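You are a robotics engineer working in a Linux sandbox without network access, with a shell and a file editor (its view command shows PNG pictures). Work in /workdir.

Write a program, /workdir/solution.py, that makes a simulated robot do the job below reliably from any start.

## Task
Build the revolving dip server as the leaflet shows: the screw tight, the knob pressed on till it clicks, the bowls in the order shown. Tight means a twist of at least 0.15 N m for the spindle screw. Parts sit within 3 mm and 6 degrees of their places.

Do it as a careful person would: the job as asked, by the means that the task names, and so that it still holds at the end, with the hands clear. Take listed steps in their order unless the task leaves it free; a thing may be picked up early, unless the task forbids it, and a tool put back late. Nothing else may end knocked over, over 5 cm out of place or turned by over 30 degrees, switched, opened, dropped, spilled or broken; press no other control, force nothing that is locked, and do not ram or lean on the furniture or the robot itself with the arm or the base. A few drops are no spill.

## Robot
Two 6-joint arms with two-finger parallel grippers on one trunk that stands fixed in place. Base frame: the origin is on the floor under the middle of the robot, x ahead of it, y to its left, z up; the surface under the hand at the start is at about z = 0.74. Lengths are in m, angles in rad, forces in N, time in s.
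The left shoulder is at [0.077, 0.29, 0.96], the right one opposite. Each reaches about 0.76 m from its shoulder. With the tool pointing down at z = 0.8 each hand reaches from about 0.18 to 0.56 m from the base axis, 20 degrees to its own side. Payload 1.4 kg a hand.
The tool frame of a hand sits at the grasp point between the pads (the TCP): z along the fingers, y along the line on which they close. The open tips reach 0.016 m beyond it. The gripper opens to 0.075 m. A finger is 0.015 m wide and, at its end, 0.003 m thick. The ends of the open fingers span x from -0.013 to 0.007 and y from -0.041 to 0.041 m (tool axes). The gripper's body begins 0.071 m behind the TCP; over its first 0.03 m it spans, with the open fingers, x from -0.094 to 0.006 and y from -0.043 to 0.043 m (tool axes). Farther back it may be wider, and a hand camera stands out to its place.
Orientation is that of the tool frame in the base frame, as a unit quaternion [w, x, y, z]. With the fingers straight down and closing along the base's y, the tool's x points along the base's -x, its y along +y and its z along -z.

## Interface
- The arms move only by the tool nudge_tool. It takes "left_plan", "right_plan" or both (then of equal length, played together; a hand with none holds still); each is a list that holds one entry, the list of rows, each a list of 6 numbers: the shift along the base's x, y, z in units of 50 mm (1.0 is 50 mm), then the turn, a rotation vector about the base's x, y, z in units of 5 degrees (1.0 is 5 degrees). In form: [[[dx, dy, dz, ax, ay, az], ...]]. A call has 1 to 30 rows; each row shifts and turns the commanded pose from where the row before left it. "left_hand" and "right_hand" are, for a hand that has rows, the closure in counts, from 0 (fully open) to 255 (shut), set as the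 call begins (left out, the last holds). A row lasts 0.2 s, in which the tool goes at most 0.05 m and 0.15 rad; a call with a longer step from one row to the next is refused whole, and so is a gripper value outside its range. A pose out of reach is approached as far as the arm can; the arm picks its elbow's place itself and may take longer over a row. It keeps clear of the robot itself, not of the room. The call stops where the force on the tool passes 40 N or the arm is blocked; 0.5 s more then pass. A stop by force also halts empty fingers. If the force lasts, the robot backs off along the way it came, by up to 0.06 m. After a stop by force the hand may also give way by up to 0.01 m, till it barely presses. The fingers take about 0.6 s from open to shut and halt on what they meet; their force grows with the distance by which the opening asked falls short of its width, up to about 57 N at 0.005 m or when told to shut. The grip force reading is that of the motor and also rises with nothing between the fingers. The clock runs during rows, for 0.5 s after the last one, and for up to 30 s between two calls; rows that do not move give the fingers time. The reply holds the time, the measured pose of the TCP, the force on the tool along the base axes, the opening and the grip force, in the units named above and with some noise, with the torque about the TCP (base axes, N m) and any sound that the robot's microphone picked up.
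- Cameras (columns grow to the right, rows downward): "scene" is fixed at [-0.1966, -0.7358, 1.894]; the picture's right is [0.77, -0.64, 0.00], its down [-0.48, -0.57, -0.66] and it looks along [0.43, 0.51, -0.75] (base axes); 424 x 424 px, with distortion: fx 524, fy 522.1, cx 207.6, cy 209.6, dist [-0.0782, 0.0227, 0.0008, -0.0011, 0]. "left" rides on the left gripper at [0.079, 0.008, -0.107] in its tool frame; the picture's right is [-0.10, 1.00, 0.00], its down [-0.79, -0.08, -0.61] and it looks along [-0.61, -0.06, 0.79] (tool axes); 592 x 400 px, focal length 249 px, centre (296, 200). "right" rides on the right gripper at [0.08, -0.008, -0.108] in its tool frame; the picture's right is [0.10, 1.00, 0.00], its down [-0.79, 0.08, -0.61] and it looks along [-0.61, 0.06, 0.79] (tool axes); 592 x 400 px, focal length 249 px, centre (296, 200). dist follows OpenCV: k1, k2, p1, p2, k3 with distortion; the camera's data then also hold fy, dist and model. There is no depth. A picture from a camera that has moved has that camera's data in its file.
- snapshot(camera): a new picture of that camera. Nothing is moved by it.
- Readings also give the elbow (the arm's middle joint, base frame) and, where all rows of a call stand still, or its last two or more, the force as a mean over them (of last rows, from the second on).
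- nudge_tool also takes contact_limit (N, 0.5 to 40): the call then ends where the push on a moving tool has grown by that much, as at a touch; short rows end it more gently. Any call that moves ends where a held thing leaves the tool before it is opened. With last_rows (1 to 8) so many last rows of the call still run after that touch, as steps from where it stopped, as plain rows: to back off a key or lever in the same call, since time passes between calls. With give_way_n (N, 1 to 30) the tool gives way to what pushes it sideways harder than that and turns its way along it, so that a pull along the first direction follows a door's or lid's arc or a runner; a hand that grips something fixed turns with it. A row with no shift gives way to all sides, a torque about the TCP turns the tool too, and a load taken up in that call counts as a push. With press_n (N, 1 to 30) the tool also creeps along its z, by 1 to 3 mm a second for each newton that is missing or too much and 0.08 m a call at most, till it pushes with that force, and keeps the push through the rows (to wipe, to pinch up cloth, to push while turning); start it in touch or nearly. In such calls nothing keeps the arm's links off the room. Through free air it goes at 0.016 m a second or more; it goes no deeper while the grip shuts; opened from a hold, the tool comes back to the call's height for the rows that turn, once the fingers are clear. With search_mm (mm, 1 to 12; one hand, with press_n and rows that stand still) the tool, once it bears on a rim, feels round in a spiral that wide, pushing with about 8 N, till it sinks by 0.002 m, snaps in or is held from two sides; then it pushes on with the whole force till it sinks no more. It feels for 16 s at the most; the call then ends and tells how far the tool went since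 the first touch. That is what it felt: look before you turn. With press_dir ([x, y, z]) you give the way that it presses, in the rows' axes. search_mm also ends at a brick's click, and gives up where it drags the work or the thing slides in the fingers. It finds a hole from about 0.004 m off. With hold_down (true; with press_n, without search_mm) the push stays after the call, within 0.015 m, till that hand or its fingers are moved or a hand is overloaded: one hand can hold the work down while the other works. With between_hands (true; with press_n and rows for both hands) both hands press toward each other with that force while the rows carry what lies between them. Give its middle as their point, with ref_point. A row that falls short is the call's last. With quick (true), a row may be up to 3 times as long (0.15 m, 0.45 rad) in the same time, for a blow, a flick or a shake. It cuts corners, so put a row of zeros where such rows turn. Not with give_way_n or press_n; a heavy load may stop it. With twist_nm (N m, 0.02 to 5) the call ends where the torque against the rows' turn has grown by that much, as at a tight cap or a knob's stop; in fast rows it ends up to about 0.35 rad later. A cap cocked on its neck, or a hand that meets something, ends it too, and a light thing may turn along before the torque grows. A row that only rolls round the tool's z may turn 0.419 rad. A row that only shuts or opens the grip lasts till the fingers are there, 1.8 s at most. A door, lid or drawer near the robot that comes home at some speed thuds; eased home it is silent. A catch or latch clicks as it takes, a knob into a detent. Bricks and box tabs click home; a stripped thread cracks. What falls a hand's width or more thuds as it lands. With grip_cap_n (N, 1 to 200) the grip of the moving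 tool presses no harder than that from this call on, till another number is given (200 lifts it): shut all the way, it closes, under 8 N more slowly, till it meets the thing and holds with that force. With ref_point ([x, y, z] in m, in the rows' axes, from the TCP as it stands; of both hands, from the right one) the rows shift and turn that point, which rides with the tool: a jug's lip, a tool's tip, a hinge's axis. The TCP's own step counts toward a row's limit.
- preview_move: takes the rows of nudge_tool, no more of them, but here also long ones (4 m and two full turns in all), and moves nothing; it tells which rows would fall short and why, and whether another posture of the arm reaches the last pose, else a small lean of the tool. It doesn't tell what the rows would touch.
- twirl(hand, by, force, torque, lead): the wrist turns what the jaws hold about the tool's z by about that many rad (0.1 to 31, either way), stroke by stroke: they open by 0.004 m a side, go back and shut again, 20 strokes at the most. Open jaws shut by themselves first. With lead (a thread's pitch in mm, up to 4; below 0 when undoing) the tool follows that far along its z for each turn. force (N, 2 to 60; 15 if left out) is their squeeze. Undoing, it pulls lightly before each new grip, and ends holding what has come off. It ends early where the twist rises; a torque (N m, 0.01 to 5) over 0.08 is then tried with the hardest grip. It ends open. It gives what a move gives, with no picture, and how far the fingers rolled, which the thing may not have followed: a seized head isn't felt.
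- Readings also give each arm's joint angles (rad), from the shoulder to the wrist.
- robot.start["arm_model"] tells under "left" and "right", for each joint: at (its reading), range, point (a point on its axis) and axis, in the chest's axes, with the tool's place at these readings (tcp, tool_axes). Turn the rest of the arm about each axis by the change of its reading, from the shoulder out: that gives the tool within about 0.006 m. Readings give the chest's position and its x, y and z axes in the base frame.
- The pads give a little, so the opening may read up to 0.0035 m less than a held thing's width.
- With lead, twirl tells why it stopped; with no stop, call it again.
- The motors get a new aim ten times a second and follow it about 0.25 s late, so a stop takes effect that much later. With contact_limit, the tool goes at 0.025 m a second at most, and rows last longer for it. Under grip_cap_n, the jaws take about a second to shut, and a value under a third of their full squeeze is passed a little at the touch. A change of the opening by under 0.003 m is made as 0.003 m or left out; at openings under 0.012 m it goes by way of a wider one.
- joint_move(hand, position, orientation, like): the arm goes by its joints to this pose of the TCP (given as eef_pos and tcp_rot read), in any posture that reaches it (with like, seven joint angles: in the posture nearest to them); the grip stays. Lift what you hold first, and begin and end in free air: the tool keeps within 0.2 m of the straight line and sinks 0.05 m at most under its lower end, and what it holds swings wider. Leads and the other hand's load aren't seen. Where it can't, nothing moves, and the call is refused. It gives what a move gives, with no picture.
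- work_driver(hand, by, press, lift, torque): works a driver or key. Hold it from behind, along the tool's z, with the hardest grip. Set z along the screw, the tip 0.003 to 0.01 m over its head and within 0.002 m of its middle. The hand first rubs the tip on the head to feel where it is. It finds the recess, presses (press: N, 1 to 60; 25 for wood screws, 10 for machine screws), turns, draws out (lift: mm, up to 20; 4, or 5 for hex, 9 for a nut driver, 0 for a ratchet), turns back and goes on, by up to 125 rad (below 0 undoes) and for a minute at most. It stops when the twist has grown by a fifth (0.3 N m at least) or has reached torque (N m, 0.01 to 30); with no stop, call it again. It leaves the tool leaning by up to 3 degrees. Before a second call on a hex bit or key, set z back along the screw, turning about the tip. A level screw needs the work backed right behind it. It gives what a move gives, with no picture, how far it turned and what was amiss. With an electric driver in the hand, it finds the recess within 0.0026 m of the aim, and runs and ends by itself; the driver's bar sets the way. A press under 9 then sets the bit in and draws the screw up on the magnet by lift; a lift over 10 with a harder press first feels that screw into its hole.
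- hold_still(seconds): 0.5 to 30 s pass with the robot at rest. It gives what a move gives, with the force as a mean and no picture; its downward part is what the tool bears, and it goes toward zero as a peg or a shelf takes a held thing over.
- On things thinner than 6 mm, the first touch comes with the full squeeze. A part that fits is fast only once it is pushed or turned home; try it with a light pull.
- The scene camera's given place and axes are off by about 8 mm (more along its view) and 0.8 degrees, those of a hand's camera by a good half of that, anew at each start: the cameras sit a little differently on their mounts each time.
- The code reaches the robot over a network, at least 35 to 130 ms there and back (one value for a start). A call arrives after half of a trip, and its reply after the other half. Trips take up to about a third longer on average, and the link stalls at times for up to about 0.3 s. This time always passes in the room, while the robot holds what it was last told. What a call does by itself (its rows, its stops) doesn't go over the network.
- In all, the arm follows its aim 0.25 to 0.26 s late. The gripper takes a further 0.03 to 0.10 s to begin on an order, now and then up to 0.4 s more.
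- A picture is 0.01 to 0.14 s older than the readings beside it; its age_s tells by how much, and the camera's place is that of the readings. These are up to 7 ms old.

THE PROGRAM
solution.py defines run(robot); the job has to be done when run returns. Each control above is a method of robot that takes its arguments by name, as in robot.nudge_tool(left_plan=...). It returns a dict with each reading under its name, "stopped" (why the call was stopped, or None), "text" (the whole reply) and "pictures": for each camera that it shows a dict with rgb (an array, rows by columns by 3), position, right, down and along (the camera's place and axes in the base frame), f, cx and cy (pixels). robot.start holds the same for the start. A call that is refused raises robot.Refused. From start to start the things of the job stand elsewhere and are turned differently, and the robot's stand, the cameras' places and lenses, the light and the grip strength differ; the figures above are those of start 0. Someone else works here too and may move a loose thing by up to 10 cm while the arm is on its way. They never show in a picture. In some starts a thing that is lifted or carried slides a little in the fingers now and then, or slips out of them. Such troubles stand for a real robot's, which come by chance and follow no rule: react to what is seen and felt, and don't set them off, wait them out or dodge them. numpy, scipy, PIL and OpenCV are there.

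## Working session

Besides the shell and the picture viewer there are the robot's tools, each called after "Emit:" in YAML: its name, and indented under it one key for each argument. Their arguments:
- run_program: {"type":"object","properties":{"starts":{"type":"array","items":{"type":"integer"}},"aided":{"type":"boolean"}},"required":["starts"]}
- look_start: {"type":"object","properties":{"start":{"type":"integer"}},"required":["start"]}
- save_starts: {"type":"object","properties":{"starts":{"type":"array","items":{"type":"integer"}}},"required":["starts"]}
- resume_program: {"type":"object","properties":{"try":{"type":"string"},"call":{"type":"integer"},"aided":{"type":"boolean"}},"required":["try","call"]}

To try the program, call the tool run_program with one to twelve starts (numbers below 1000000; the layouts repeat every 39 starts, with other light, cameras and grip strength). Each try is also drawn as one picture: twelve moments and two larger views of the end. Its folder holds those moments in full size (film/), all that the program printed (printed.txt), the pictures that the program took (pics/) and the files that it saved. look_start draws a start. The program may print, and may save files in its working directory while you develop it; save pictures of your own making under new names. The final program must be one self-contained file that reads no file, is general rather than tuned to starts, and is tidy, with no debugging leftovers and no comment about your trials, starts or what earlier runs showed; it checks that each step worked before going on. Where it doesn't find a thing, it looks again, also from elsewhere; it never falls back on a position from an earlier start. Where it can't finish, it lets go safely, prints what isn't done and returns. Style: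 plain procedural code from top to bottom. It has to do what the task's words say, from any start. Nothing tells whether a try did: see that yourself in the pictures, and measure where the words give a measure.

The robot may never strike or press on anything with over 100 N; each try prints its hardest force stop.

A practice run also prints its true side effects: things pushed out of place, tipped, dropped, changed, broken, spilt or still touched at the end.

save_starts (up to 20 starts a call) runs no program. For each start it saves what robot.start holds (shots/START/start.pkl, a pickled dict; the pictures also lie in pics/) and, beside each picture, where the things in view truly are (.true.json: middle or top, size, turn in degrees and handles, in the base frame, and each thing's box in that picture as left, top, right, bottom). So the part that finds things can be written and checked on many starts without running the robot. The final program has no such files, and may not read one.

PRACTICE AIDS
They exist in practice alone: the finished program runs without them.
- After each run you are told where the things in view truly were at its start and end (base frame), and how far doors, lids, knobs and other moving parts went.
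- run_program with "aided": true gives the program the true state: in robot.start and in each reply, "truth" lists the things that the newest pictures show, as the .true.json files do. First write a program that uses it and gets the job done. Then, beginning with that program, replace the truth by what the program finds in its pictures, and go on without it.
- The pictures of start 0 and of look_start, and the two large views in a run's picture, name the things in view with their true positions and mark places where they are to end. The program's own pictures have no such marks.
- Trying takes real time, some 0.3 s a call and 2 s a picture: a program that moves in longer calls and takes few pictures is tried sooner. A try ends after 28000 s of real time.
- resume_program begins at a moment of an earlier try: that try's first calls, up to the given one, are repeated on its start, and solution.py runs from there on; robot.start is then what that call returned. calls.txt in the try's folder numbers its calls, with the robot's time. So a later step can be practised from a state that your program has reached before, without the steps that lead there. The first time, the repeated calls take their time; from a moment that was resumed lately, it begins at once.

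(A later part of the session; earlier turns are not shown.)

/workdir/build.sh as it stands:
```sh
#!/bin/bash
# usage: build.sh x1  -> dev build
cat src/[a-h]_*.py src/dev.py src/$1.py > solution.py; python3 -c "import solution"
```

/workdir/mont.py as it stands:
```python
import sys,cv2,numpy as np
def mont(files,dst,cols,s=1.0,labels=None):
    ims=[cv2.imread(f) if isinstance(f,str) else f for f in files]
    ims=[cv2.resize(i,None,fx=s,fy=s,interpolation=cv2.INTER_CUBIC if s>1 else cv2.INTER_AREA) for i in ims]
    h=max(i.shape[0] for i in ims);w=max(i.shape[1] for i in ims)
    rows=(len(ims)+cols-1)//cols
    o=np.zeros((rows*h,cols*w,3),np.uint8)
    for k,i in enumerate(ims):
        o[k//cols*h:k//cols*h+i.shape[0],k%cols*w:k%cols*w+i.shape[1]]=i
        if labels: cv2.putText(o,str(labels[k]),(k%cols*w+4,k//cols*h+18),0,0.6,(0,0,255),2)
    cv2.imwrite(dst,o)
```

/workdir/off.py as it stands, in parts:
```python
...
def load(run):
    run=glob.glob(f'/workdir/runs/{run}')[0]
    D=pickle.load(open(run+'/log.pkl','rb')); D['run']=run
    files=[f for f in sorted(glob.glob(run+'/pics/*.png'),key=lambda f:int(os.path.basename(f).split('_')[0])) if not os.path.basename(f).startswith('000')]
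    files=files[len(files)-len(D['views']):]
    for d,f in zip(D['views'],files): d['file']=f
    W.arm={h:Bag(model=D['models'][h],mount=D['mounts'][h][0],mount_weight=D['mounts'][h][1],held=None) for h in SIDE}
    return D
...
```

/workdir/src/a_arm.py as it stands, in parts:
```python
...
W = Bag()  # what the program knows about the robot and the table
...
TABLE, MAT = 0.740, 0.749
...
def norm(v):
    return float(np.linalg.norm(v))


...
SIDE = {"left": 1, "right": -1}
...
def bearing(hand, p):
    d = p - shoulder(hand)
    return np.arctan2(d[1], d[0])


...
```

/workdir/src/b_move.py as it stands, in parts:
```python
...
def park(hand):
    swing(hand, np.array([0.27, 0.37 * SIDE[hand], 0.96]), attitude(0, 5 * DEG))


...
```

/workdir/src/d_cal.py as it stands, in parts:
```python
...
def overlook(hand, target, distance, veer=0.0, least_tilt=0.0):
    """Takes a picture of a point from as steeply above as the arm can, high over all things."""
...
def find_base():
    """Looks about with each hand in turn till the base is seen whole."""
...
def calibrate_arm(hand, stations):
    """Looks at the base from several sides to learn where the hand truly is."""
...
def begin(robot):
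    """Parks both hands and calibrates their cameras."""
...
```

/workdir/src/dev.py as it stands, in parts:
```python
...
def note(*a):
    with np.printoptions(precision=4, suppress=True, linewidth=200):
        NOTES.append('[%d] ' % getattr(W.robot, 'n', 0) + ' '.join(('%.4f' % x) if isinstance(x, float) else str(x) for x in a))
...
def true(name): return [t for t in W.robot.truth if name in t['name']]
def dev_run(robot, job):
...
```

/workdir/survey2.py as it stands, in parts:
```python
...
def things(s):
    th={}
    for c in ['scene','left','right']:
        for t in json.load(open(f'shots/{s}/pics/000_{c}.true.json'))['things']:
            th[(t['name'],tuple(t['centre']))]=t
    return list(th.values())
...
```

```bash
cd /workdir && cat src/dev.py src/xlib.py off.py shp.py
```

```text
# ---- development logging
import pickle, time, traceback
LOG = []
NOTES = []
def note(*a):
    with np.printoptions(precision=4, suppress=True, linewidth=200):
        NOTES.append('[%d] ' % getattr(W.robot, 'n', 0) + ' '.join(('%.4f' % x) if isinstance(x, float) else str(x) for x in a))
def extra(r): return [x for x in r['text'].split('\n') if not x.startswith(('left_','right_','t:','chest','right joints','left joints','stops so far','stopped in row'))]
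class Spy:
    def __init__(s, robot): s.r = robot; s.start = robot.start; s.Refused = robot.Refused; s.n = 0; s.truth = robot.start.get('truth')
    def __getattr__(s, name):
        def call(**k):
            r = getattr(s.r, name)(**k); s.n += 1
            if r.get('truth'): s.truth = r['truth']
            LOG.append(dict(n=s.n, call=name, args=k, r={a: b for a, b in r.items() if a not in ('pictures', 'text')}, extra=extra(r)))
            if name != 'snapshot' and (extra(r) or r['stopped']): note(name, str(r['stopped']).replace('; the commanded pose is now the measured one', ''), extra(r))
            return r
        return call
VIEWS = []
_look = look
def look(hand):
    v = _look(hand)
    d = {k: getattr(v, k) for k in ('hand', 'q', 'tool', 'width', 'f', 'mount', 'centre')}
    d.update(n=W.robot.n, model=W.arm[hand].model.copy(), truth=W.robot.truth, tag=getattr(W, 'tag', ''), held=getattr(W.arm[hand], 'held', None))
    VIEWS.append(d); v.n = W.robot.n
    return v
def true(name): return [t for t in W.robot.truth if name in t['name']]
def dev_run(robot, job):
    t0 = time.time()
    try:
        job(Spy(robot))
    except Exception:
        note(traceback.format_exc()); print(traceback.format_exc()[-900:])
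    finally:
        note('real time', time.time() - t0)
        open('notes.txt', 'w').write('\n'.join(NOTES) + '\n')
        pickle.dump(dict(log=LOG, views=VIEWS, truth0=robot.start.get('truth'), models={h: W.arm[h].model for h in SIDE},
                         sightings=[(v.n, p, R, k) for v, p, R, k in getattr(W, 'sightings', [])],
                         mounts={h: (W.arm[h].mount, W.arm[h].mount_weight) for h in SIDE}), open('log.pkl', 'wb'))
def pin_base():
    """dev only: refit models with the base pinned to its true place"""
    t = true('base')[0]
    def misfit(x):
        models = {"left": x[:16], "right": x[16:32]}; out = []
        for view, p, R, place in W.sightings:
            eye = place_camera(view, models[view.hand]); Rb = eye[1] @ R
            out += [(eye[0] + eye[1] @ p - [*t['centre'][:2], TABLE]) / 0.001, np.r_[Rb[:2, 2], wrap(np.arctan2(Rb[1, 0], Rb[0, 0]) - x[32], np.pi / 3)] / 0.004]
        for hand, model in models.items():
            arm = W.arm[hand]
            out += [(model - MODEL_MEAN)[:10] / MODEL_DOUBT[:10], arm.mount_weight @ (model[10:] - arm.mount)]
        return np.concatenate(out + [[wrap(x[32] - t['yaw'] * DEG, np.pi / 3) / .005]])
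    x = least_squares(misfit, np.r_[W.arm["left"].model, W.arm["right"].model, t['yaw'] * DEG], x_scale=0.01).x
    W.arm["left"].model, W.arm["right"].model = x[:16], x[16:32]
    W.base, W.base_yaw = at_height(t['centre'], TABLE), x[32]
def save_state(name='state.pkl'):
    pickle.dump(dict(arm={h: dict(vars(W.arm[h])) for h in SIDE}, base=W.base, yaw=W.base_yaw), open(name, 'wb'))
def st(hand, label):
    p, R = tool_pose(hand)
    note(label, hand, (p * 1e3).round(1), 'F', W.reply[hand + '_force'], 'w', opening(hand), 'gf', W.reply[hand + '_finger_force'])
def restore(robot, text):
    S = pickle.loads(text)
    W.robot, W.reply, W.sightings, W.places = robot, robot.start, [], []
    if 'left_eef_pos' not in W.reply: W.reply = robot.hold_still(seconds=.5)
    W.arm = {h: Bag(**S['arm'][h]) for h in SIDE}
    for h in SIDE: W.arm[h].command = read_pose(h); W.arm[h].trail = np.zeros(3)
    W.base, W.base_yaw = S['base'], S['yaw']
TIP = np.array([.0005, 0, .0157])
JOINT_LOW[2] = .8
def travel(hand, p, R, floor):
    way = arc(hand, tool_pose(hand), (p, R), floor)
    return follow(hand, way[:1] + way + way[-1:] + [(p, R)])
def stance(hand, tip, tilt0=0, up=0.02, veers=(0, 30, -30, 60, -60)):
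    b = bearing(hand, tip)
    for tilt in np.arange(tilt0, 50, 2.5) * DEG:
        for veer in veers:
            R = attitude(b + veer * DEG, tilt); p = tip - R @ TIP
            if min(slack(hand, p, R), slack(hand, p + up * UP, R)) > 0: return R
RUN_UP = np.array([.022, .04, .04, -.08, -.025, 0])
def approach(hand, p, R, steps=(1, 1, .65, .3, 0, 0)):
    arm = W.arm[hand]; q = motor_angles(hand, p, R); last = arm.command; rows = []
    if not hasattr(arm, 'lag'): arm.lag = np.array([3, 14, 5, -7, -5, 0]) / 1000
    for s in steps:
        goal = forward(hand, q + arm.lag - s * RUN_UP); rows += rows_to(last, goal, .04); last = goal
    send(hand, rows)
    e = q - inverse(hand, *read_pose(hand)); arm.lag = arm.lag + e * [1, 1, 1, 1, 1, 0] * getattr(W, 'gain', 1)
    return rz(bearing(hand, p)).T @ (p - tool_pose(hand)[0]) * 1e3
def sink(hand, depth, pace=.003, **k):
    n = int(np.ceil(depth / pace)); return send(hand, [np.r_[0, 0, -depth / n, 0, 0, 0]] * n, **k)
def nearest(name, p): return min(true(name), key=lambda t: norm(np.array(t['centre']) - p))
def brief(t): return (t['name'], t['centre'], t['tilt'], t['foot_top_z'])
def foot(t): return at_height(t['centre'], t['foot_top_z'][0])
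def move_part(h, name, c, grip, seat, rise, w, cap=25, entry=None, search=False, press=0, floor=.875, veers=(0, 30, -30, 60, -60), hover=.004, over=.003):
    entry = seat[2] if entry is None else entry
    Ra, Rb = stance(h, c + grip * UP, veers=veers), stance(h, at_height(seat, entry) + grip * UP)
    tilt = max(angles_of(Ra)[1], angles_of(Rb)[1]) / DEG
    Ra, Rb = stance(h, c + grip * UP, tilt, veers=veers), stance(h, at_height(seat, entry) + grip * UP, tilt)
    note('----', name, 'tilt', tilt)
    p = c + grip * UP - Ra @ TIP
    send(h, still(1), w); travel(h, pulled_in(h, p + rise * UP, Ra), Ra, .885); note(approach(h, p + (rise - .01) * UP, Ra)); W.tag = 'pre ' + name; look(h)
    t = nearest(name, c); c = at_height(t['centre'], c[2]); p = c + grip * UP - Ra @ TIP
    note(approach(h, p + (rise - .01) * UP, Ra)); sink(h, tool_pose(h)[0][2] - p[2], .006); note('grasp error', (tool_pose(h)[0] - p) * 1e3)
    send(h, still(4), 0, grip_cap_n=cap); st(h, 'shut'); g = tool_pose(h)
    rel = g[1].T @ (c - g[0]); rel[1] = 0
    slide(h, p + .035 * UP, Ra, .008); st(h, 'lifted'); W.tag = 'held ' + name; look(h)
    aim = at_height(seat, entry) - Rb @ rel
    travel(h, aim + .035 * UP, Rb, floor + grip)
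    for k, z in enumerate((.014, hover, hover)):
        e = approach(h, aim + z * UP, Rb); W.tag = 'hover ' + name; look(h); t = nearest(name, aim)
        note(e, brief(t)); aim = tool_pose(h)[0] + at_height(seat, entry) - foot(t)
    st(h, 'hover')
    sink(h, tool_pose(h)[0][2] - aim[2] + min(entry - seat[2], .006) + over); st(h, 'entered'); note('depth', (aim - tool_pose(h)[0]) * 1e3)
    if search and aim[2] - tool_pose(h)[0][2] < .003: send(h, still(5), press_n=8, search_mm=4, press_dir=[0, 0, -1]); st(h, 'searched')
    elif entry - seat[2] > .006: sink(h, entry - seat[2] - .006); st(h, 'lowered')
    if press: send(h, still(12), press_n=press, press_dir=[0, 0, -1]); st(h, 'pressed')
    W.tag = 'down ' + name; look(h); note(brief(nearest(name, aim)), 'aim', aim * 1e3)
    return Rb
def leave(h, name, w, R):
    p = tool_pose(h)[0]
    send(h, still(2), w); slide(h, pulled_in(h, p + .05 * UP, R), R, .012); W.tag = 'after ' + name; look(h); note(brief(nearest(name, p)), brief(true('base')[0]) if true('base') else '')
    if true('base'): W.base = at_height(true('base')[0]['centre'], TABLE)
def away(h):
    R = attitude(0, 5 * DEG); travel(h, np.array([.27, .37 * SIDE[h], .96]), R, .92)
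import glob,pickle,os,sys
for _f in sorted(glob.glob('/workdir/src/[a-h]_*.py')): exec(compile(open(_f).read(),_f,'exec'))
from mont import mont
np.set_printoptions(precision=4,suppress=True,linewidth=190)
def load(run):
    run=glob.glob(f'/workdir/runs/{run}')[0]
    D=pickle.load(open(run+'/log.pkl','rb')); D['run']=run
    files=[f for f in sorted(glob.glob(run+'/pics/*.png'),key=lambda f:int(os.path.basename(f).split('_')[0])) if not os.path.basename(f).startswith('000')]
    files=files[len(files)-len(D['views']):]
    for d,f in zip(D['views'],files): d['file']=f
    W.arm={h:Bag(model=D['models'][h],mount=D['mounts'][h][0],mount_weight=D['mounts'][h][1],held=None) for h in SIDE}
    return D
def getview(D,d,model=None):
    v=Bag(**d); v.rgb=cv2.imread(d['file'])[...,::-1].copy()
    W.arm[v.hand].model=D['models'][v.hand] if model is None else model
    develop(v); return v
def draw(v,items,s=2,box=None,col=(0,255,0)):
    im=np.ascontiguousarray(v.rgb[...,::-1]); x0=y0=0
    if box is not None:
        x0,y0=max(0,int(box[0])),max(0,int(box[1])); im=im[y0:int(box[3]),x0:int(box[2])]
    im=cv2.resize(im,None,fx=s,fy=s,interpolation=cv2.INTER_CUBIC)
    for shape,pose in items:
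        P=outline(v,shape,pose)[0]
        for u in project(v,P): cv2.circle(im,tuple(np.round((u-[x0,y0]+.5)*s-.5).astype(int).tolist()),0 if s<3 else 1,col,-1)
    return im
from off import *
def glide(a): return Bag(bodies=[[(a[0],0),(a[0],a[1])]],rings=[(0,0,a[0],a[1],0,False),(0,0,a[2],a[3],0,False)],polarity=0)
def bush(a): return Bag(bodies=[[(a[0],0),(a[0],a[1])]],rings=[(0,0,a[2],a[1],1,False)],polarity=0)
def washer(a): return Bag(bodies=[[(a[0],a[1]),(a[0],.009)]],rings=[(0,0,a[0],.009,0,False),(0,0,a[2],.009,0,False)],polarity=0)
def screw(a): return Bag(bodies=[[(a[0],a[2]),(a[0],.026)],[(a[1],a[3]),(a[1],a[2])]],rings=[],polarity=1)
def knob(a): return Bag(bodies=[[(a[0],0),(a[0],a[1]),(a[2],a[3]),(a[4],.0425)]],rings=[],polarity=1)
def bowl(a): return Bag(bodies=[[(a[3],a[4]),(a[0],a[2]),(a[0],.030)],[(a[5],0),(a[5],a[4])]],rings=[(0,0,a[1],.030,1,False)],polarity=1)
def top(a): return Bag(bodies=[],rings=[(0,0,.115,a[0],0,False)]+[(a[1]*np.cos(k*.4*np.pi),a[1]*np.sin(k*.4*np.pi),a[2],a[0],0,False) for k in range(5)]+[(0,0,a[3],a[4],0,False),(0,0,a[5],a[6],1,False)],polarity=0)
S={'glide':(glide,[.01075,.018,.005,.019]),'bush':(bush,[.01075,.046,.0072]),'washer':(washer,[.015,.003,.0045]),'screw':(screw,[.0065,.004,.018,0]),
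   'knob':(knob,[.024,.033,.016,.040,.004]),'bowl':(bowl,[.027,.024,.018,.024,.006,.018]),'top':(top,[.014,.078,.02,.024,.018,.011,.031])}
def cases(name,runs):
    out=[]
    for run in runs:
        D=load(run)
        for d in D['views']:
            if d['tag'] in ('begin','cal','find',''): continue
            v=None
            for t in d['truth']:
                if name not in t['name'] or t['tilt']>5 or (name=='bush' and t['foot_top_z'][0]>.755 and t['foot_top_z'][0]<.8): continue
                if name in('glide','screw','washer') and abs(t['centre'][0]-.436)<.09 and abs(t['centre'][1]-.046)<.09 and 'hover' not in d['tag']: continue
                v=v or getview(D,d,d['model']); c=np.array(t['centre']); u=project(v,c[None])
                if norm(c-v.eye[0])<(.3 if name in('top','bowl','knob') else .2) and visible(v,u)[0] and 30<u[0,1] and 60<u[0,0]<530:
                    out.append([v,(at_height(c,c[2]-t['size'][2]/2),rz(t['yaw']*DEG))])
    return out
def shapefit(name,runs,show=8):
    f,a=S[name]; a=np.array(a,float); a0=a.copy(); C=cases(name,runs)[:60]
    for c in C:
        v,(p,R)=c; sh=lattice(.008,.001); best=[]
        for k in (np.arange(0,72,3) if name=='top' else [0]):
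            m=edge_match(v,f(a),(p,R@rz(k*DEG)),sh); best.append((m.max(),k,sh[m.argmax()]))
        _,k,s=max(best,key=lambda b:b[0]); c[1]=(p+s,R@rz(k*DEG)); c.append(c[1]); c.append(k)
    if name=='top': print([c[3] for c in C])
    doubt=np.array([.004,.004,.0015,.01,.01,.05])
    for it in range(7):
        H=np.eye(len(a))/.003**2; g=(a0-a)/.003**2; sc=[]
        for c in C:
            v=c[0]; r=fit(v,f(a),c[2],doubt,(3,2,2)); c[1]=(r.p,r.R); sc.append(r.score)
            if r.score<.35: continue
            P,N,pol=outline(v,f(a),c[1]); uv=project(v,P); off,st=find_edges(v.image,uv,N,pol,2.5)
            J=edge_jacobian(v,P,N,r.p); Js=[]
            for i in range(len(a)):
                ds=[]
                for sg in (1,-1):
                    b=a.copy(); b[i]+=sg*.0004; u2=project(v,outline(v,f(b),c[1])[0]); k=np.linalg.norm(uv[:,None]-u2,axis=2).argmin(1); ds.append(((u2[k]-uv)*N).sum(1))
                Js.append((ds[0]-ds[1])/.0008)
            Js=np.array(Js).T; w=np.clip(st/.04,0,1)/(1+(off/.7)**2)/.5**2
            A=(J.T*w)@J+np.diag(1/doubt**2); B=(J.T*w)@Js; gp=(J.T*w)@off-np.r_[r.p-c[2][0],turn_vector(r.R@c[2][1].T)]/doubt**2
            H+=(Js.T*w)@Js-B.T@np.linalg.solve(A,B); g+=(Js.T*w)@off-B.T@np.linalg.solve(A,gp)
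        a=a+np.linalg.solve(H,g)
    print(name,len(C),(a*1e3).round(2),'sd',(np.sqrt(np.diag(np.linalg.inv(H)))*1e3).round(2),'score',np.percentile(sc,[10,50,90]).round(2))
    ims=[]
    for c in C[::max(1,len(C)//show)][:show]:
        u=project(c[0],outline(c[0],f(a),c[1])[0]); m=(u.max(0)+u.min(0))/2; h=(u.max(0)-u.min(0)).max()/2+6
        ims.append(cv2.resize(draw(c[0],[(f(a),c[1])],300/(2*h),(m[0]-h,m[1]-h,m[0]+h,m[1]+h)),(300,300)))
    return ims
if __name__=='__main__':
    R=['009_start22','010_start22','011_start22','012_start22','015_start22','016_start22']; ims=[]
    for n in S: ims+=shapefit(n,R[:3] if n=='glide' else R[1:],2 if n in('bush','washer','screw','glide') else 4)
    mont(ims,'v/a.png',4,1.0)
```

```bash
cd /workdir && cat src/x1.py && cat survey2.py && cat mont.py && python3 -c "
from off import *
D=load('008_start13')
for d in D['views']: print(d['n'],d['hand'],d['tag'],os.path.basename(d['file']))
print(D['truth0'])
"
```

```text
def job(robot):
    W.tag = 'begin'; begin(robot)
    for h in SIDE: note(h, W.arm[h].mount * 1e3)
    W.tag = 'find'; first = find_base(); note(first, W.base, true('base'))
    for h in (first, [k for k in SIDE if k != first][0]):
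        W.tag = 'cal'
        calibrate_arm(h, [(.25, 0, 0), (.22, 60, 0), (.22, -60, 0), (.24, 0, 30), (.22, 85, 20), (.22, -85, 20), (.3, 30, 15), (.2, -30, 10)])
        note(h, W.base, W.arm[h].model * 1e3)
        W.tag = 'survey'
        for dx, dy in ((-.09, .25), (.1, .25), (.1, .42), (-.09, .42)):
            overlook(h, W.base + [dx, dy * SIDE[h], 0], .28, -bearing(h, W.base + [dx, dy * SIDE[h], 0]) * .7)
        park(h)
def run(robot): dev_run(robot, job)
import json,collections,numpy as np,pickle
def things(s):
    th={}
    for c in ['scene','left','right']:
        for t in json.load(open(f'shots/{s}/pics/000_{c}.true.json'))['things']:
            th[(t['name'],tuple(t['centre']))]=t
    return list(th.values())
if __name__=='__main__':
  L=np.array([.06,.3]);R=np.array([.06,-.3])
  for s in range(39):
    T=things(s)
    g=lambda n:[t for t in T if n in t['name']]
    d=lambda t,A:np.linalg.norm(np.array(t['centre'][:2])-A)
    b=g('base')[0]
    print(s,b['centre'][:2],b['yaw'],'L%.2f R%.2f'%(d(b,L),d(b,R)),'top',g('top')[0]['centre'][:2],'%.2f'%d(g('top')[0],L),'gl %.2f-%.2f'%(min(d(t,L) for t in g('glide')),max(d(t,L) for t in g('glide'))),'bowl %.2f-%.2f'%(min(d(t,R) for t in g('bowl')),max(d(t,R) for t in g('bowl'))),'bush %.2f'%d(g('bush')[0],R),'wash %.2f'%d(g('wash')[0],R),'scr',['%.2f'%d(t,R) for t in g('screw')])
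import sys,cv2,numpy as np
def mont(files,dst,cols,s=1.0,labels=None):
    ims=[cv2.imread(f) if isinstance(f,str) else f for f in files]
    ims=[cv2.resize(i,None,fx=s,fy=s,interpolation=cv2.INTER_CUBIC if s>1 else cv2.INTER_AREA) for i in ims]
    h=max(i.shape[0] for i in ims);w=max(i.shape[1] for i in ims)
    rows=(len(ims)+cols-1)//cols
    o=np.zeros((rows*h,cols*w,3),np.uint8)
    for k,i in enumerate(ims):
        o[k//cols*h:k//cols*h+i.shape[0],k%cols*w:k%cols*w+i.shape[1]]=i
        if labels: cv2.putText(o,str(labels[k]),(k%cols*w+4,k//cols*h+18),0,0.6,(0,0,255),2)
    cv2.imwrite(dst,o)
5 left begin 005_left.png
9 right begin 010_right.png
13 left find 015_left.png
16 left find 018_left.png
20 right find 023_right.png
23 right cal 026_right.png
26 right cal 030_right.png
29 right cal 033_right.png
32 right cal 037_right.png
35 right cal 040_right.png
38 right cal 044_right.png
41 right cal 047_right.png
44 right cal 051_right.png
47 right survey 054_right.png
50 right survey 057_right.png
53 right survey 061_right.png
56 right survey 064_right.png
60 left cal 069_left.png
63 left cal 072_left.png
66 left cal 076_left.png
69 left cal 079_left.png
72 left cal 083_left.png
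75 left cal 086_left.png
78 left cal 090_left.png
81 left cal 093_left.png
84 left survey 097_left.png
87 left survey 100_left.png
90 left survey 103_left.png
93 left survey 107_left.png
[{'name': 'server base', 'centre': [0.452, -0.049, 0.772], 'size': [0.2, 0.2, 0.064], 'yaw': 3.0, 'tilt': 0, 'foot_top_z': [0.74, 0.804]}, {'name': 'ball glide', 'centre': [0.196, 0.203, 0.751], 'size': [0.022, 0.021, 0.021], 'yaw': 91.0, 'tilt': 90, 'foot_top_z': [0.736, 0.765]}, {'name': 'ball glide', 'centre': [0.242, 0.307, 0.759], 'size': [0.022, 0.021, 0.021], 'yaw': -90.0, 'tilt': 0, 'foot_top_z': [0.749, 0.77]}, {'name': 'ball glide', 'centre': [0.242, 0.25, 0.759], 'size': [0.022, 0.021, 0.021], 'yaw': -90.0, 'tilt': 0, 'foot_top_z': [0.749, 0.77]}, {'name': 'ball glide', 'centre': [0.275, 0.173, 0.759], 'size': [0.022, 0.021, 0.021], 'yaw': 36.0, 'tilt': 0, 'foot_top_z': [0.749, 0.77]}, {'name': 'ball glide', 'centre': [0.222, 0.123, 0.759], 'size': [0.022, 0.021, 0.021], 'yaw': -72.0, 'tilt': 0, 'foot_top_z': [0.749, 0.77]}, {'name': 'ball glide', 'centre': [0.275, 0.128, 0.759], 'size': [0.022, 0.021, 0.021], 'yaw': 80.0, 'tilt': 0, 'foot_top_z': [0.749, 0.77]}, {'name': 'spindle bush', 'centre': [0.225, -0.374, 0.772], 'size': [0.022, 0.021, 0.046], 'yaw': -162.0, 'tilt': 0, 'foot_top_z': [0.749, 0.795]}, {'name': 'server top', 'centre': [0.433, 0.302, 0.765], 'size': [0.23, 0.23, 0.032], 'yaw': -96.0, 'tilt': 0, 'foot_top_z': [0.749, 0.78]}, {'name': 'stepped washer', 'centre': [0.257, -0.304, 0.759], 'size': [0.03, 0.029, 0.009], 'yaw': -91.0, 'tilt': 0, 'foot_top_z': [0.755, 0.764]}, {'name': 'walnut dip bowl', 'centre': [0.321, -0.291, 0.764], 'size': [0.054, 0.051, 0.03], 'yaw': -28.0, 'tilt': 0, 'foot_top_z': [0.749, 0.779]}, {'name': 'cherry dip bowl', 'centre': [0.505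, -0.433, 0.764], 'size': [0.054, 0.051, 0.03], 'yaw': -91.0, 'tilt': 0, 'foot_top_z': [0.749, 0.779]}, {'name': 'purpleheart dip bowl', 'centre': [0.473, -0.257, 0.764], 'size': [0.054, 0.051, 0.03], 'yaw': 51.0, 'tilt': 0, 'foot_top_z': [0.749, 0.779]}, {'name': 'oak dip bowl', 'centre': [0.38, -0.466, 0.764], 'size': [0.054, 0.051, 0.03], 'yaw': 4.0, 'tilt': 0, 'foot_top_z': [0.749, 0.779]}, {'name': 'padauk dip bowl', 'centre': [0.506, -0.343, 0.764], 'size': [0.054, 0.051, 0.03], 'yaw': -91.0, 'tilt': 0, 'foot_top_z': [0.749, 0.779]}, {'name': 'spindle screw', 'centre': [0.37, -0.371, 0.754], 'size': [0.013, 0.013, 0.026], 'yaw': -168.0, 'tilt': 79, 'foot_top_z': [0.744, 0.765]}]
```

View /workdir/start0/pics/000_scene.png

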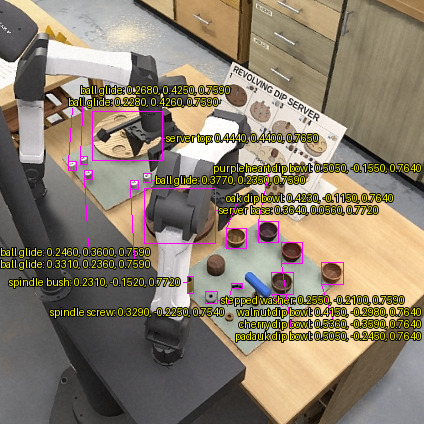

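```bash
cd /workdir && python3 -c "
from off import *
ims=[]
for r in ('008_start13','008_start17'):
  D=load(r)
  ims+=[d['file'] for d in D['views'] if d['tag']=='survey'][:8:2]
mont(ims,'v/a.png',3,1.0)
"
```

```text
(no output)
```

View /workdir/v/a.png

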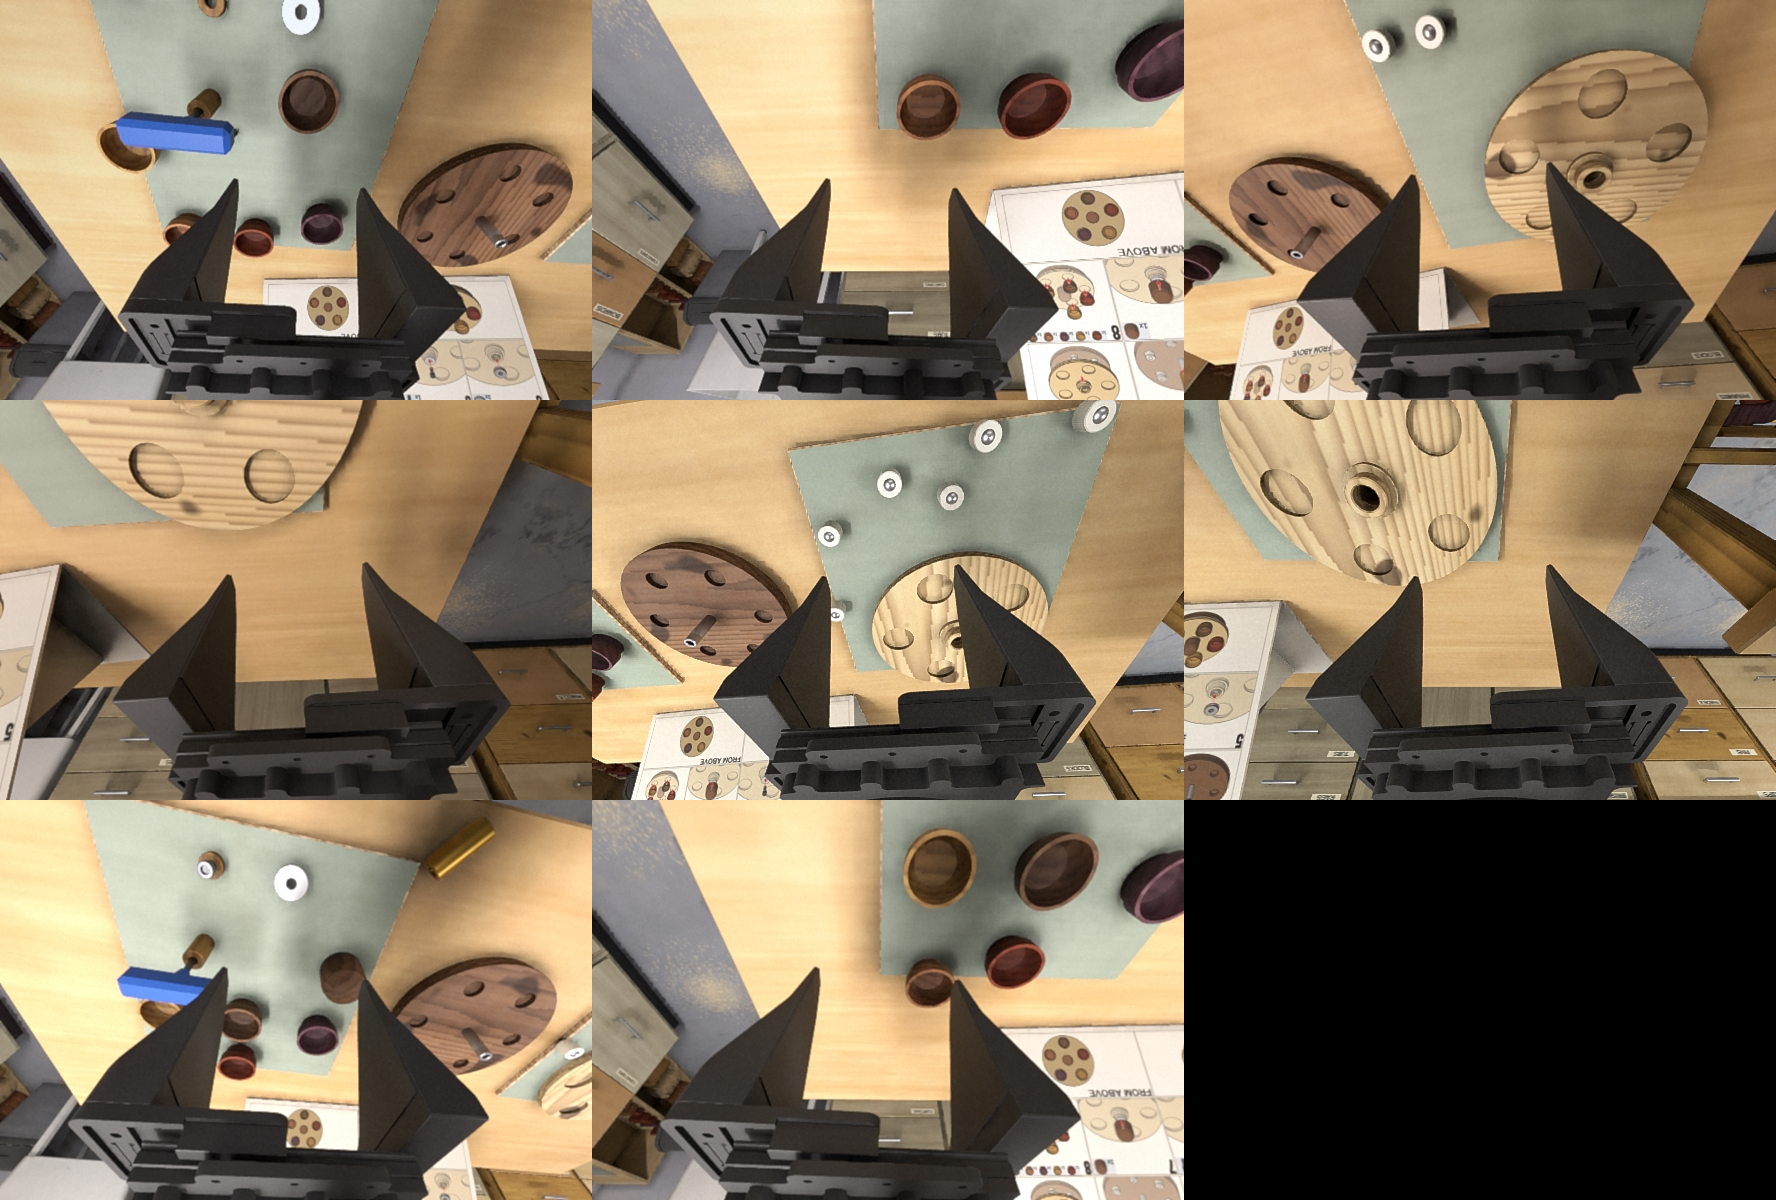

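```bash
cd /workdir && cat > t.py <<'E'
import json,pickle,numpy as np,cv2
from survey2 import things
R=np.array([.06,-.3])
for s in range(39):
    S=pickle.load(open(f'shots/{s}/start.pkl','rb')); P=S['pictures']['scene']; im=P['rgb'].astype(float)
    m=(im[...,2]>im[...,0]*1.7+15)&(im[...,2]>im[...,1]*1.25)&(im[...,2]>70)
    v,u=np.nonzero(m); d=np.c_[(u-P['cx'])/P['f'],(v-P['cy'])/P['f'],np.ones(len(u))]@np.array([P['right'],P['down'],P['along']])
    p=np.array(P['position'])+d*((.838-P['position'][2])/d[:,2:])
    T=things(s); g=lambda n:[t for t in T if n in t['name']]
    w=np.array(g('washer')[0]['centre'][:2]) if g('washer') else None
    p=p[np.linalg.norm(p[:,:2]-w,axis=1)<.18]
    sc=g('screw')[0] if g('screw') else None
    if len(p)>20:
        k=p[:,:2].mean(0); e=np.linalg.svd(p[:,:2]-k)[2][0]
        print(s,'key',k.round(2),int(np.degrees(np.arctan2(e[1],e[0]))%180),len(p),'w',w.round(2),end=' ')
        if sc: print('scr',np.round(sc['centre'],3),sc['yaw'],'rel',((sc['centre'][:2]-k)*1e3).round(),'r %.2f'%np.linalg.norm(sc['centre'][:2]-R),end='')
    else: print(s,'nokey',sc and sc['centre'],end='')
    print(' ',[(t['name'][-5:],t['centre'],t['yaw']) for t in T if t['tilt']>5 and 'screw' not in t['name']] or '')
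E
python3 t.py
```

```text
0 key [ 0.34 -0.28] 87 272 w [ 0.26 -0.21] scr [ 0.329 -0.225  0.754] -161.0 rel [-11.  56.] r 0.28  
1 key [ 0.32 -0.3 ] 90 168 w [ 0.25 -0.22] scr [ 0.269 -0.309  0.754] 143.0 rel [-49. -10.] r 0.21  
2 nokey [0.459, -0.19, 0.754]  
3 key [ 0.34 -0.26] 92 52 w [ 0.25 -0.17] scr [ 0.25  -0.284  0.754] -82.0 rel [-86. -19.] r 0.19  
4 key [ 0.45 -0.22] 91 160 w [ 0.36 -0.16] scr [ 0.39  -0.237  0.754] -114.0 rel [-56. -12.] r 0.34  
5 nokey [0.369, -0.124, 0.754]  
6 nokey [0.31, -0.074, 0.754]  
7 key [ 0.48 -0.34] 87 440 w [ 0.4  -0.26] scr [ 0.446 -0.375  0.754] -40.0 rel [-34. -37.] r 0.39  
8 key [ 0.31 -0.3 ] 75 297 w [ 0.26 -0.21] scr [ 0.318 -0.217  0.754] -139.0 rel [ 5. 84.] r 0.27  
9 nokey [0.382, -0.276, 0.754]  
10 key [ 0.48 -0.21] 91 137 w [ 0.4  -0.16] scr [ 0.453 -0.114  0.754] 102.0 rel [-26. 101.] r 0.43  
11 key [ 0.39 -0.15] 96 32 w [ 0.3  -0.11] scr [ 0.333 -0.197  0.754] -133.0 rel [-59. -48.] r 0.29  
12 key [ 0.32 -0.27] 90 210 w [ 0.26 -0.21] scr [ 0.386 -0.19   0.754] 110.0 rel [68. 81.] r 0.34  
13 key [ 0.31 -0.37] 87 195 w [ 0.26 -0.3 ] scr [ 0.37  -0.371  0.754] -168.0 rel [57.  3.] r 0.32  [('glide', [0.196, 0.203, 0.751], 91.0)]
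14 key [ 0.38 -0.21] 92 72 w [ 0.3  -0.16] scr [ 0.418 -0.146  0.754] 54.0 rel [41. 60.] r 0.39  
15 key [ 0.47 -0.19] 89 69 w [ 0.4  -0.11] scr [ 0.44  -0.126  0.754] 179.0 rel [-32.  65.] r 0.42  
16 nokey [0.472, -0.264, 0.754]  
17 key [ 0.37 -0.23] 96 70 w [ 0.3  -0.21] scr [ 0.305 -0.28   0.762] -90.0 rel [-63. -49.] r 0.25  [(' bush', [0.256, -0.076, 0.75], 54.0)]
18 key [ 0.45 -0.23] 96 76 w [ 0.4  -0.16] scr [ 0.419 -0.112  0.754] 165.0 rel [-36. 121.] r 0.41  
19 nokey [0.369, -0.353, 0.754]  
20 nokey [0.348, -0.349, 0.754]  
21 key [ 0.44 -0.32] 128 24 w [ 0.4  -0.31] scr [ 0.438 -0.356  0.754] -89.0 rel [ -4. -32.] r 0.38  
22 key [ 0.4  -0.27] 96 37 w [ 0.31 -0.27] scr [ 0.317 -0.34   0.762] -82.0 rel [-79. -71.] r 0.26  
23 key [ 0.53 -0.31] 88 361 w [ 0.46 -0.21] scr [ 0.492 -0.261  0.754] 112.0 rel [-36.  49.] r 0.43  
24 nokey [0.353, -0.426, 0.754]  [('glide', [0.294, 0.33, 0.751], -89.0)]
25 key [ 0.49 -0.38] 89 207 w [ 0.4  -0.31] scr [ 0.44  -0.317  0.754] 136.0 rel [-53.  59.] r 0.38  
26 nokey [0.397, -0.248, 0.754]  
27 key [ 0.45 -0.25] 95 223 w [ 0.36 -0.16] scr [ 0.425 -0.16   0.754] 68.0 rel [-26.  91.] r 0.39  [('glide', [0.609, 0.234, 0.751], -1.0)]
28 nokey [0.482, -0.221, 0.754]  
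29 key [ 0.5 -0.3] 95 40 w [ 0.4  -0.21] scr [ 0.436 -0.281  0.754] 97.0 rel [-59.  15.] r 0.38  
30 key [ 0.4  -0.16] 96 65 w [ 0.36 -0.16] scr [ 0.442 -0.129  0.754] 165.0 rel [43. 33.] r 0.42  [(' bush', [0.294, -0.04, 0.75], -119.0)]
31 key [ 0.37 -0.27] 90 178 w [ 0.3  -0.21] scr [ 0.517 -0.289  0.754] -44.0 rel [143. -15.] r 0.46  
32 key [ 0.46 -0.38] 89 104 w [ 0.4  -0.31] scr [ 0.445 -0.278  0.754] -89.0 rel [-13. 102.] r 0.39  [('glide', [0.42, 0.415, 0.751], 180.0)]
33 key [ 0.32 -0.24] 87 294 w [ 0.27 -0.16] scr [ 0.335 -0.132  0.754] 118.0 rel [ 18. 107.] r 0.32  
34 key [ 0.49 -0.38] 88 180 w [ 0.4  -0.31] scr [ 0.427 -0.423  0.754] -94.0 rel [-58. -47.] r 0.39  
35 key [ 0.47 -0.4 ] 92 76 w [ 0.4  -0.32]   
36 key [ 0.53 -0.28] 89 89 w [ 0.46 -0.21] scr [ 0.47  -0.254  0.754] 177.0 rel [-60.  22.] r 0.41  
37 nokey [0.498, -0.231, 0.754]  
38 nokey [0.499, -0.128, 0.754]  
```

```bash
cd /workdir
cat > src/x5.py <<'E'
def job(robot):
    W.tag = 'begin'; begin(robot)
    W.tag = 'find'; first = find_base()
    for h in (first, [k for k in SIDE if k != first][0]):
        W.tag = 'cal'
        calibrate_arm(h, [(.25, 0, 0), (.22, 60, 0), (.22, -60, 0), (.24, 0, 30), (.2, -30, 10)])
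        W.tag = 'survey'
        for x, y in ((.6, .15), (.43, .15), (.26, .15), (.26, .41), (.43, .41), (.6, .41)):
            target = np.array([x, y * SIDE[h], TABLE])
            overlook(h, target, .36, -bearing(h, target))
        park(h)
    note(W.base, true('base'))
def run(robot): dev_run(robot, job)
E
./build.sh x5
```

```text
(no output)
```

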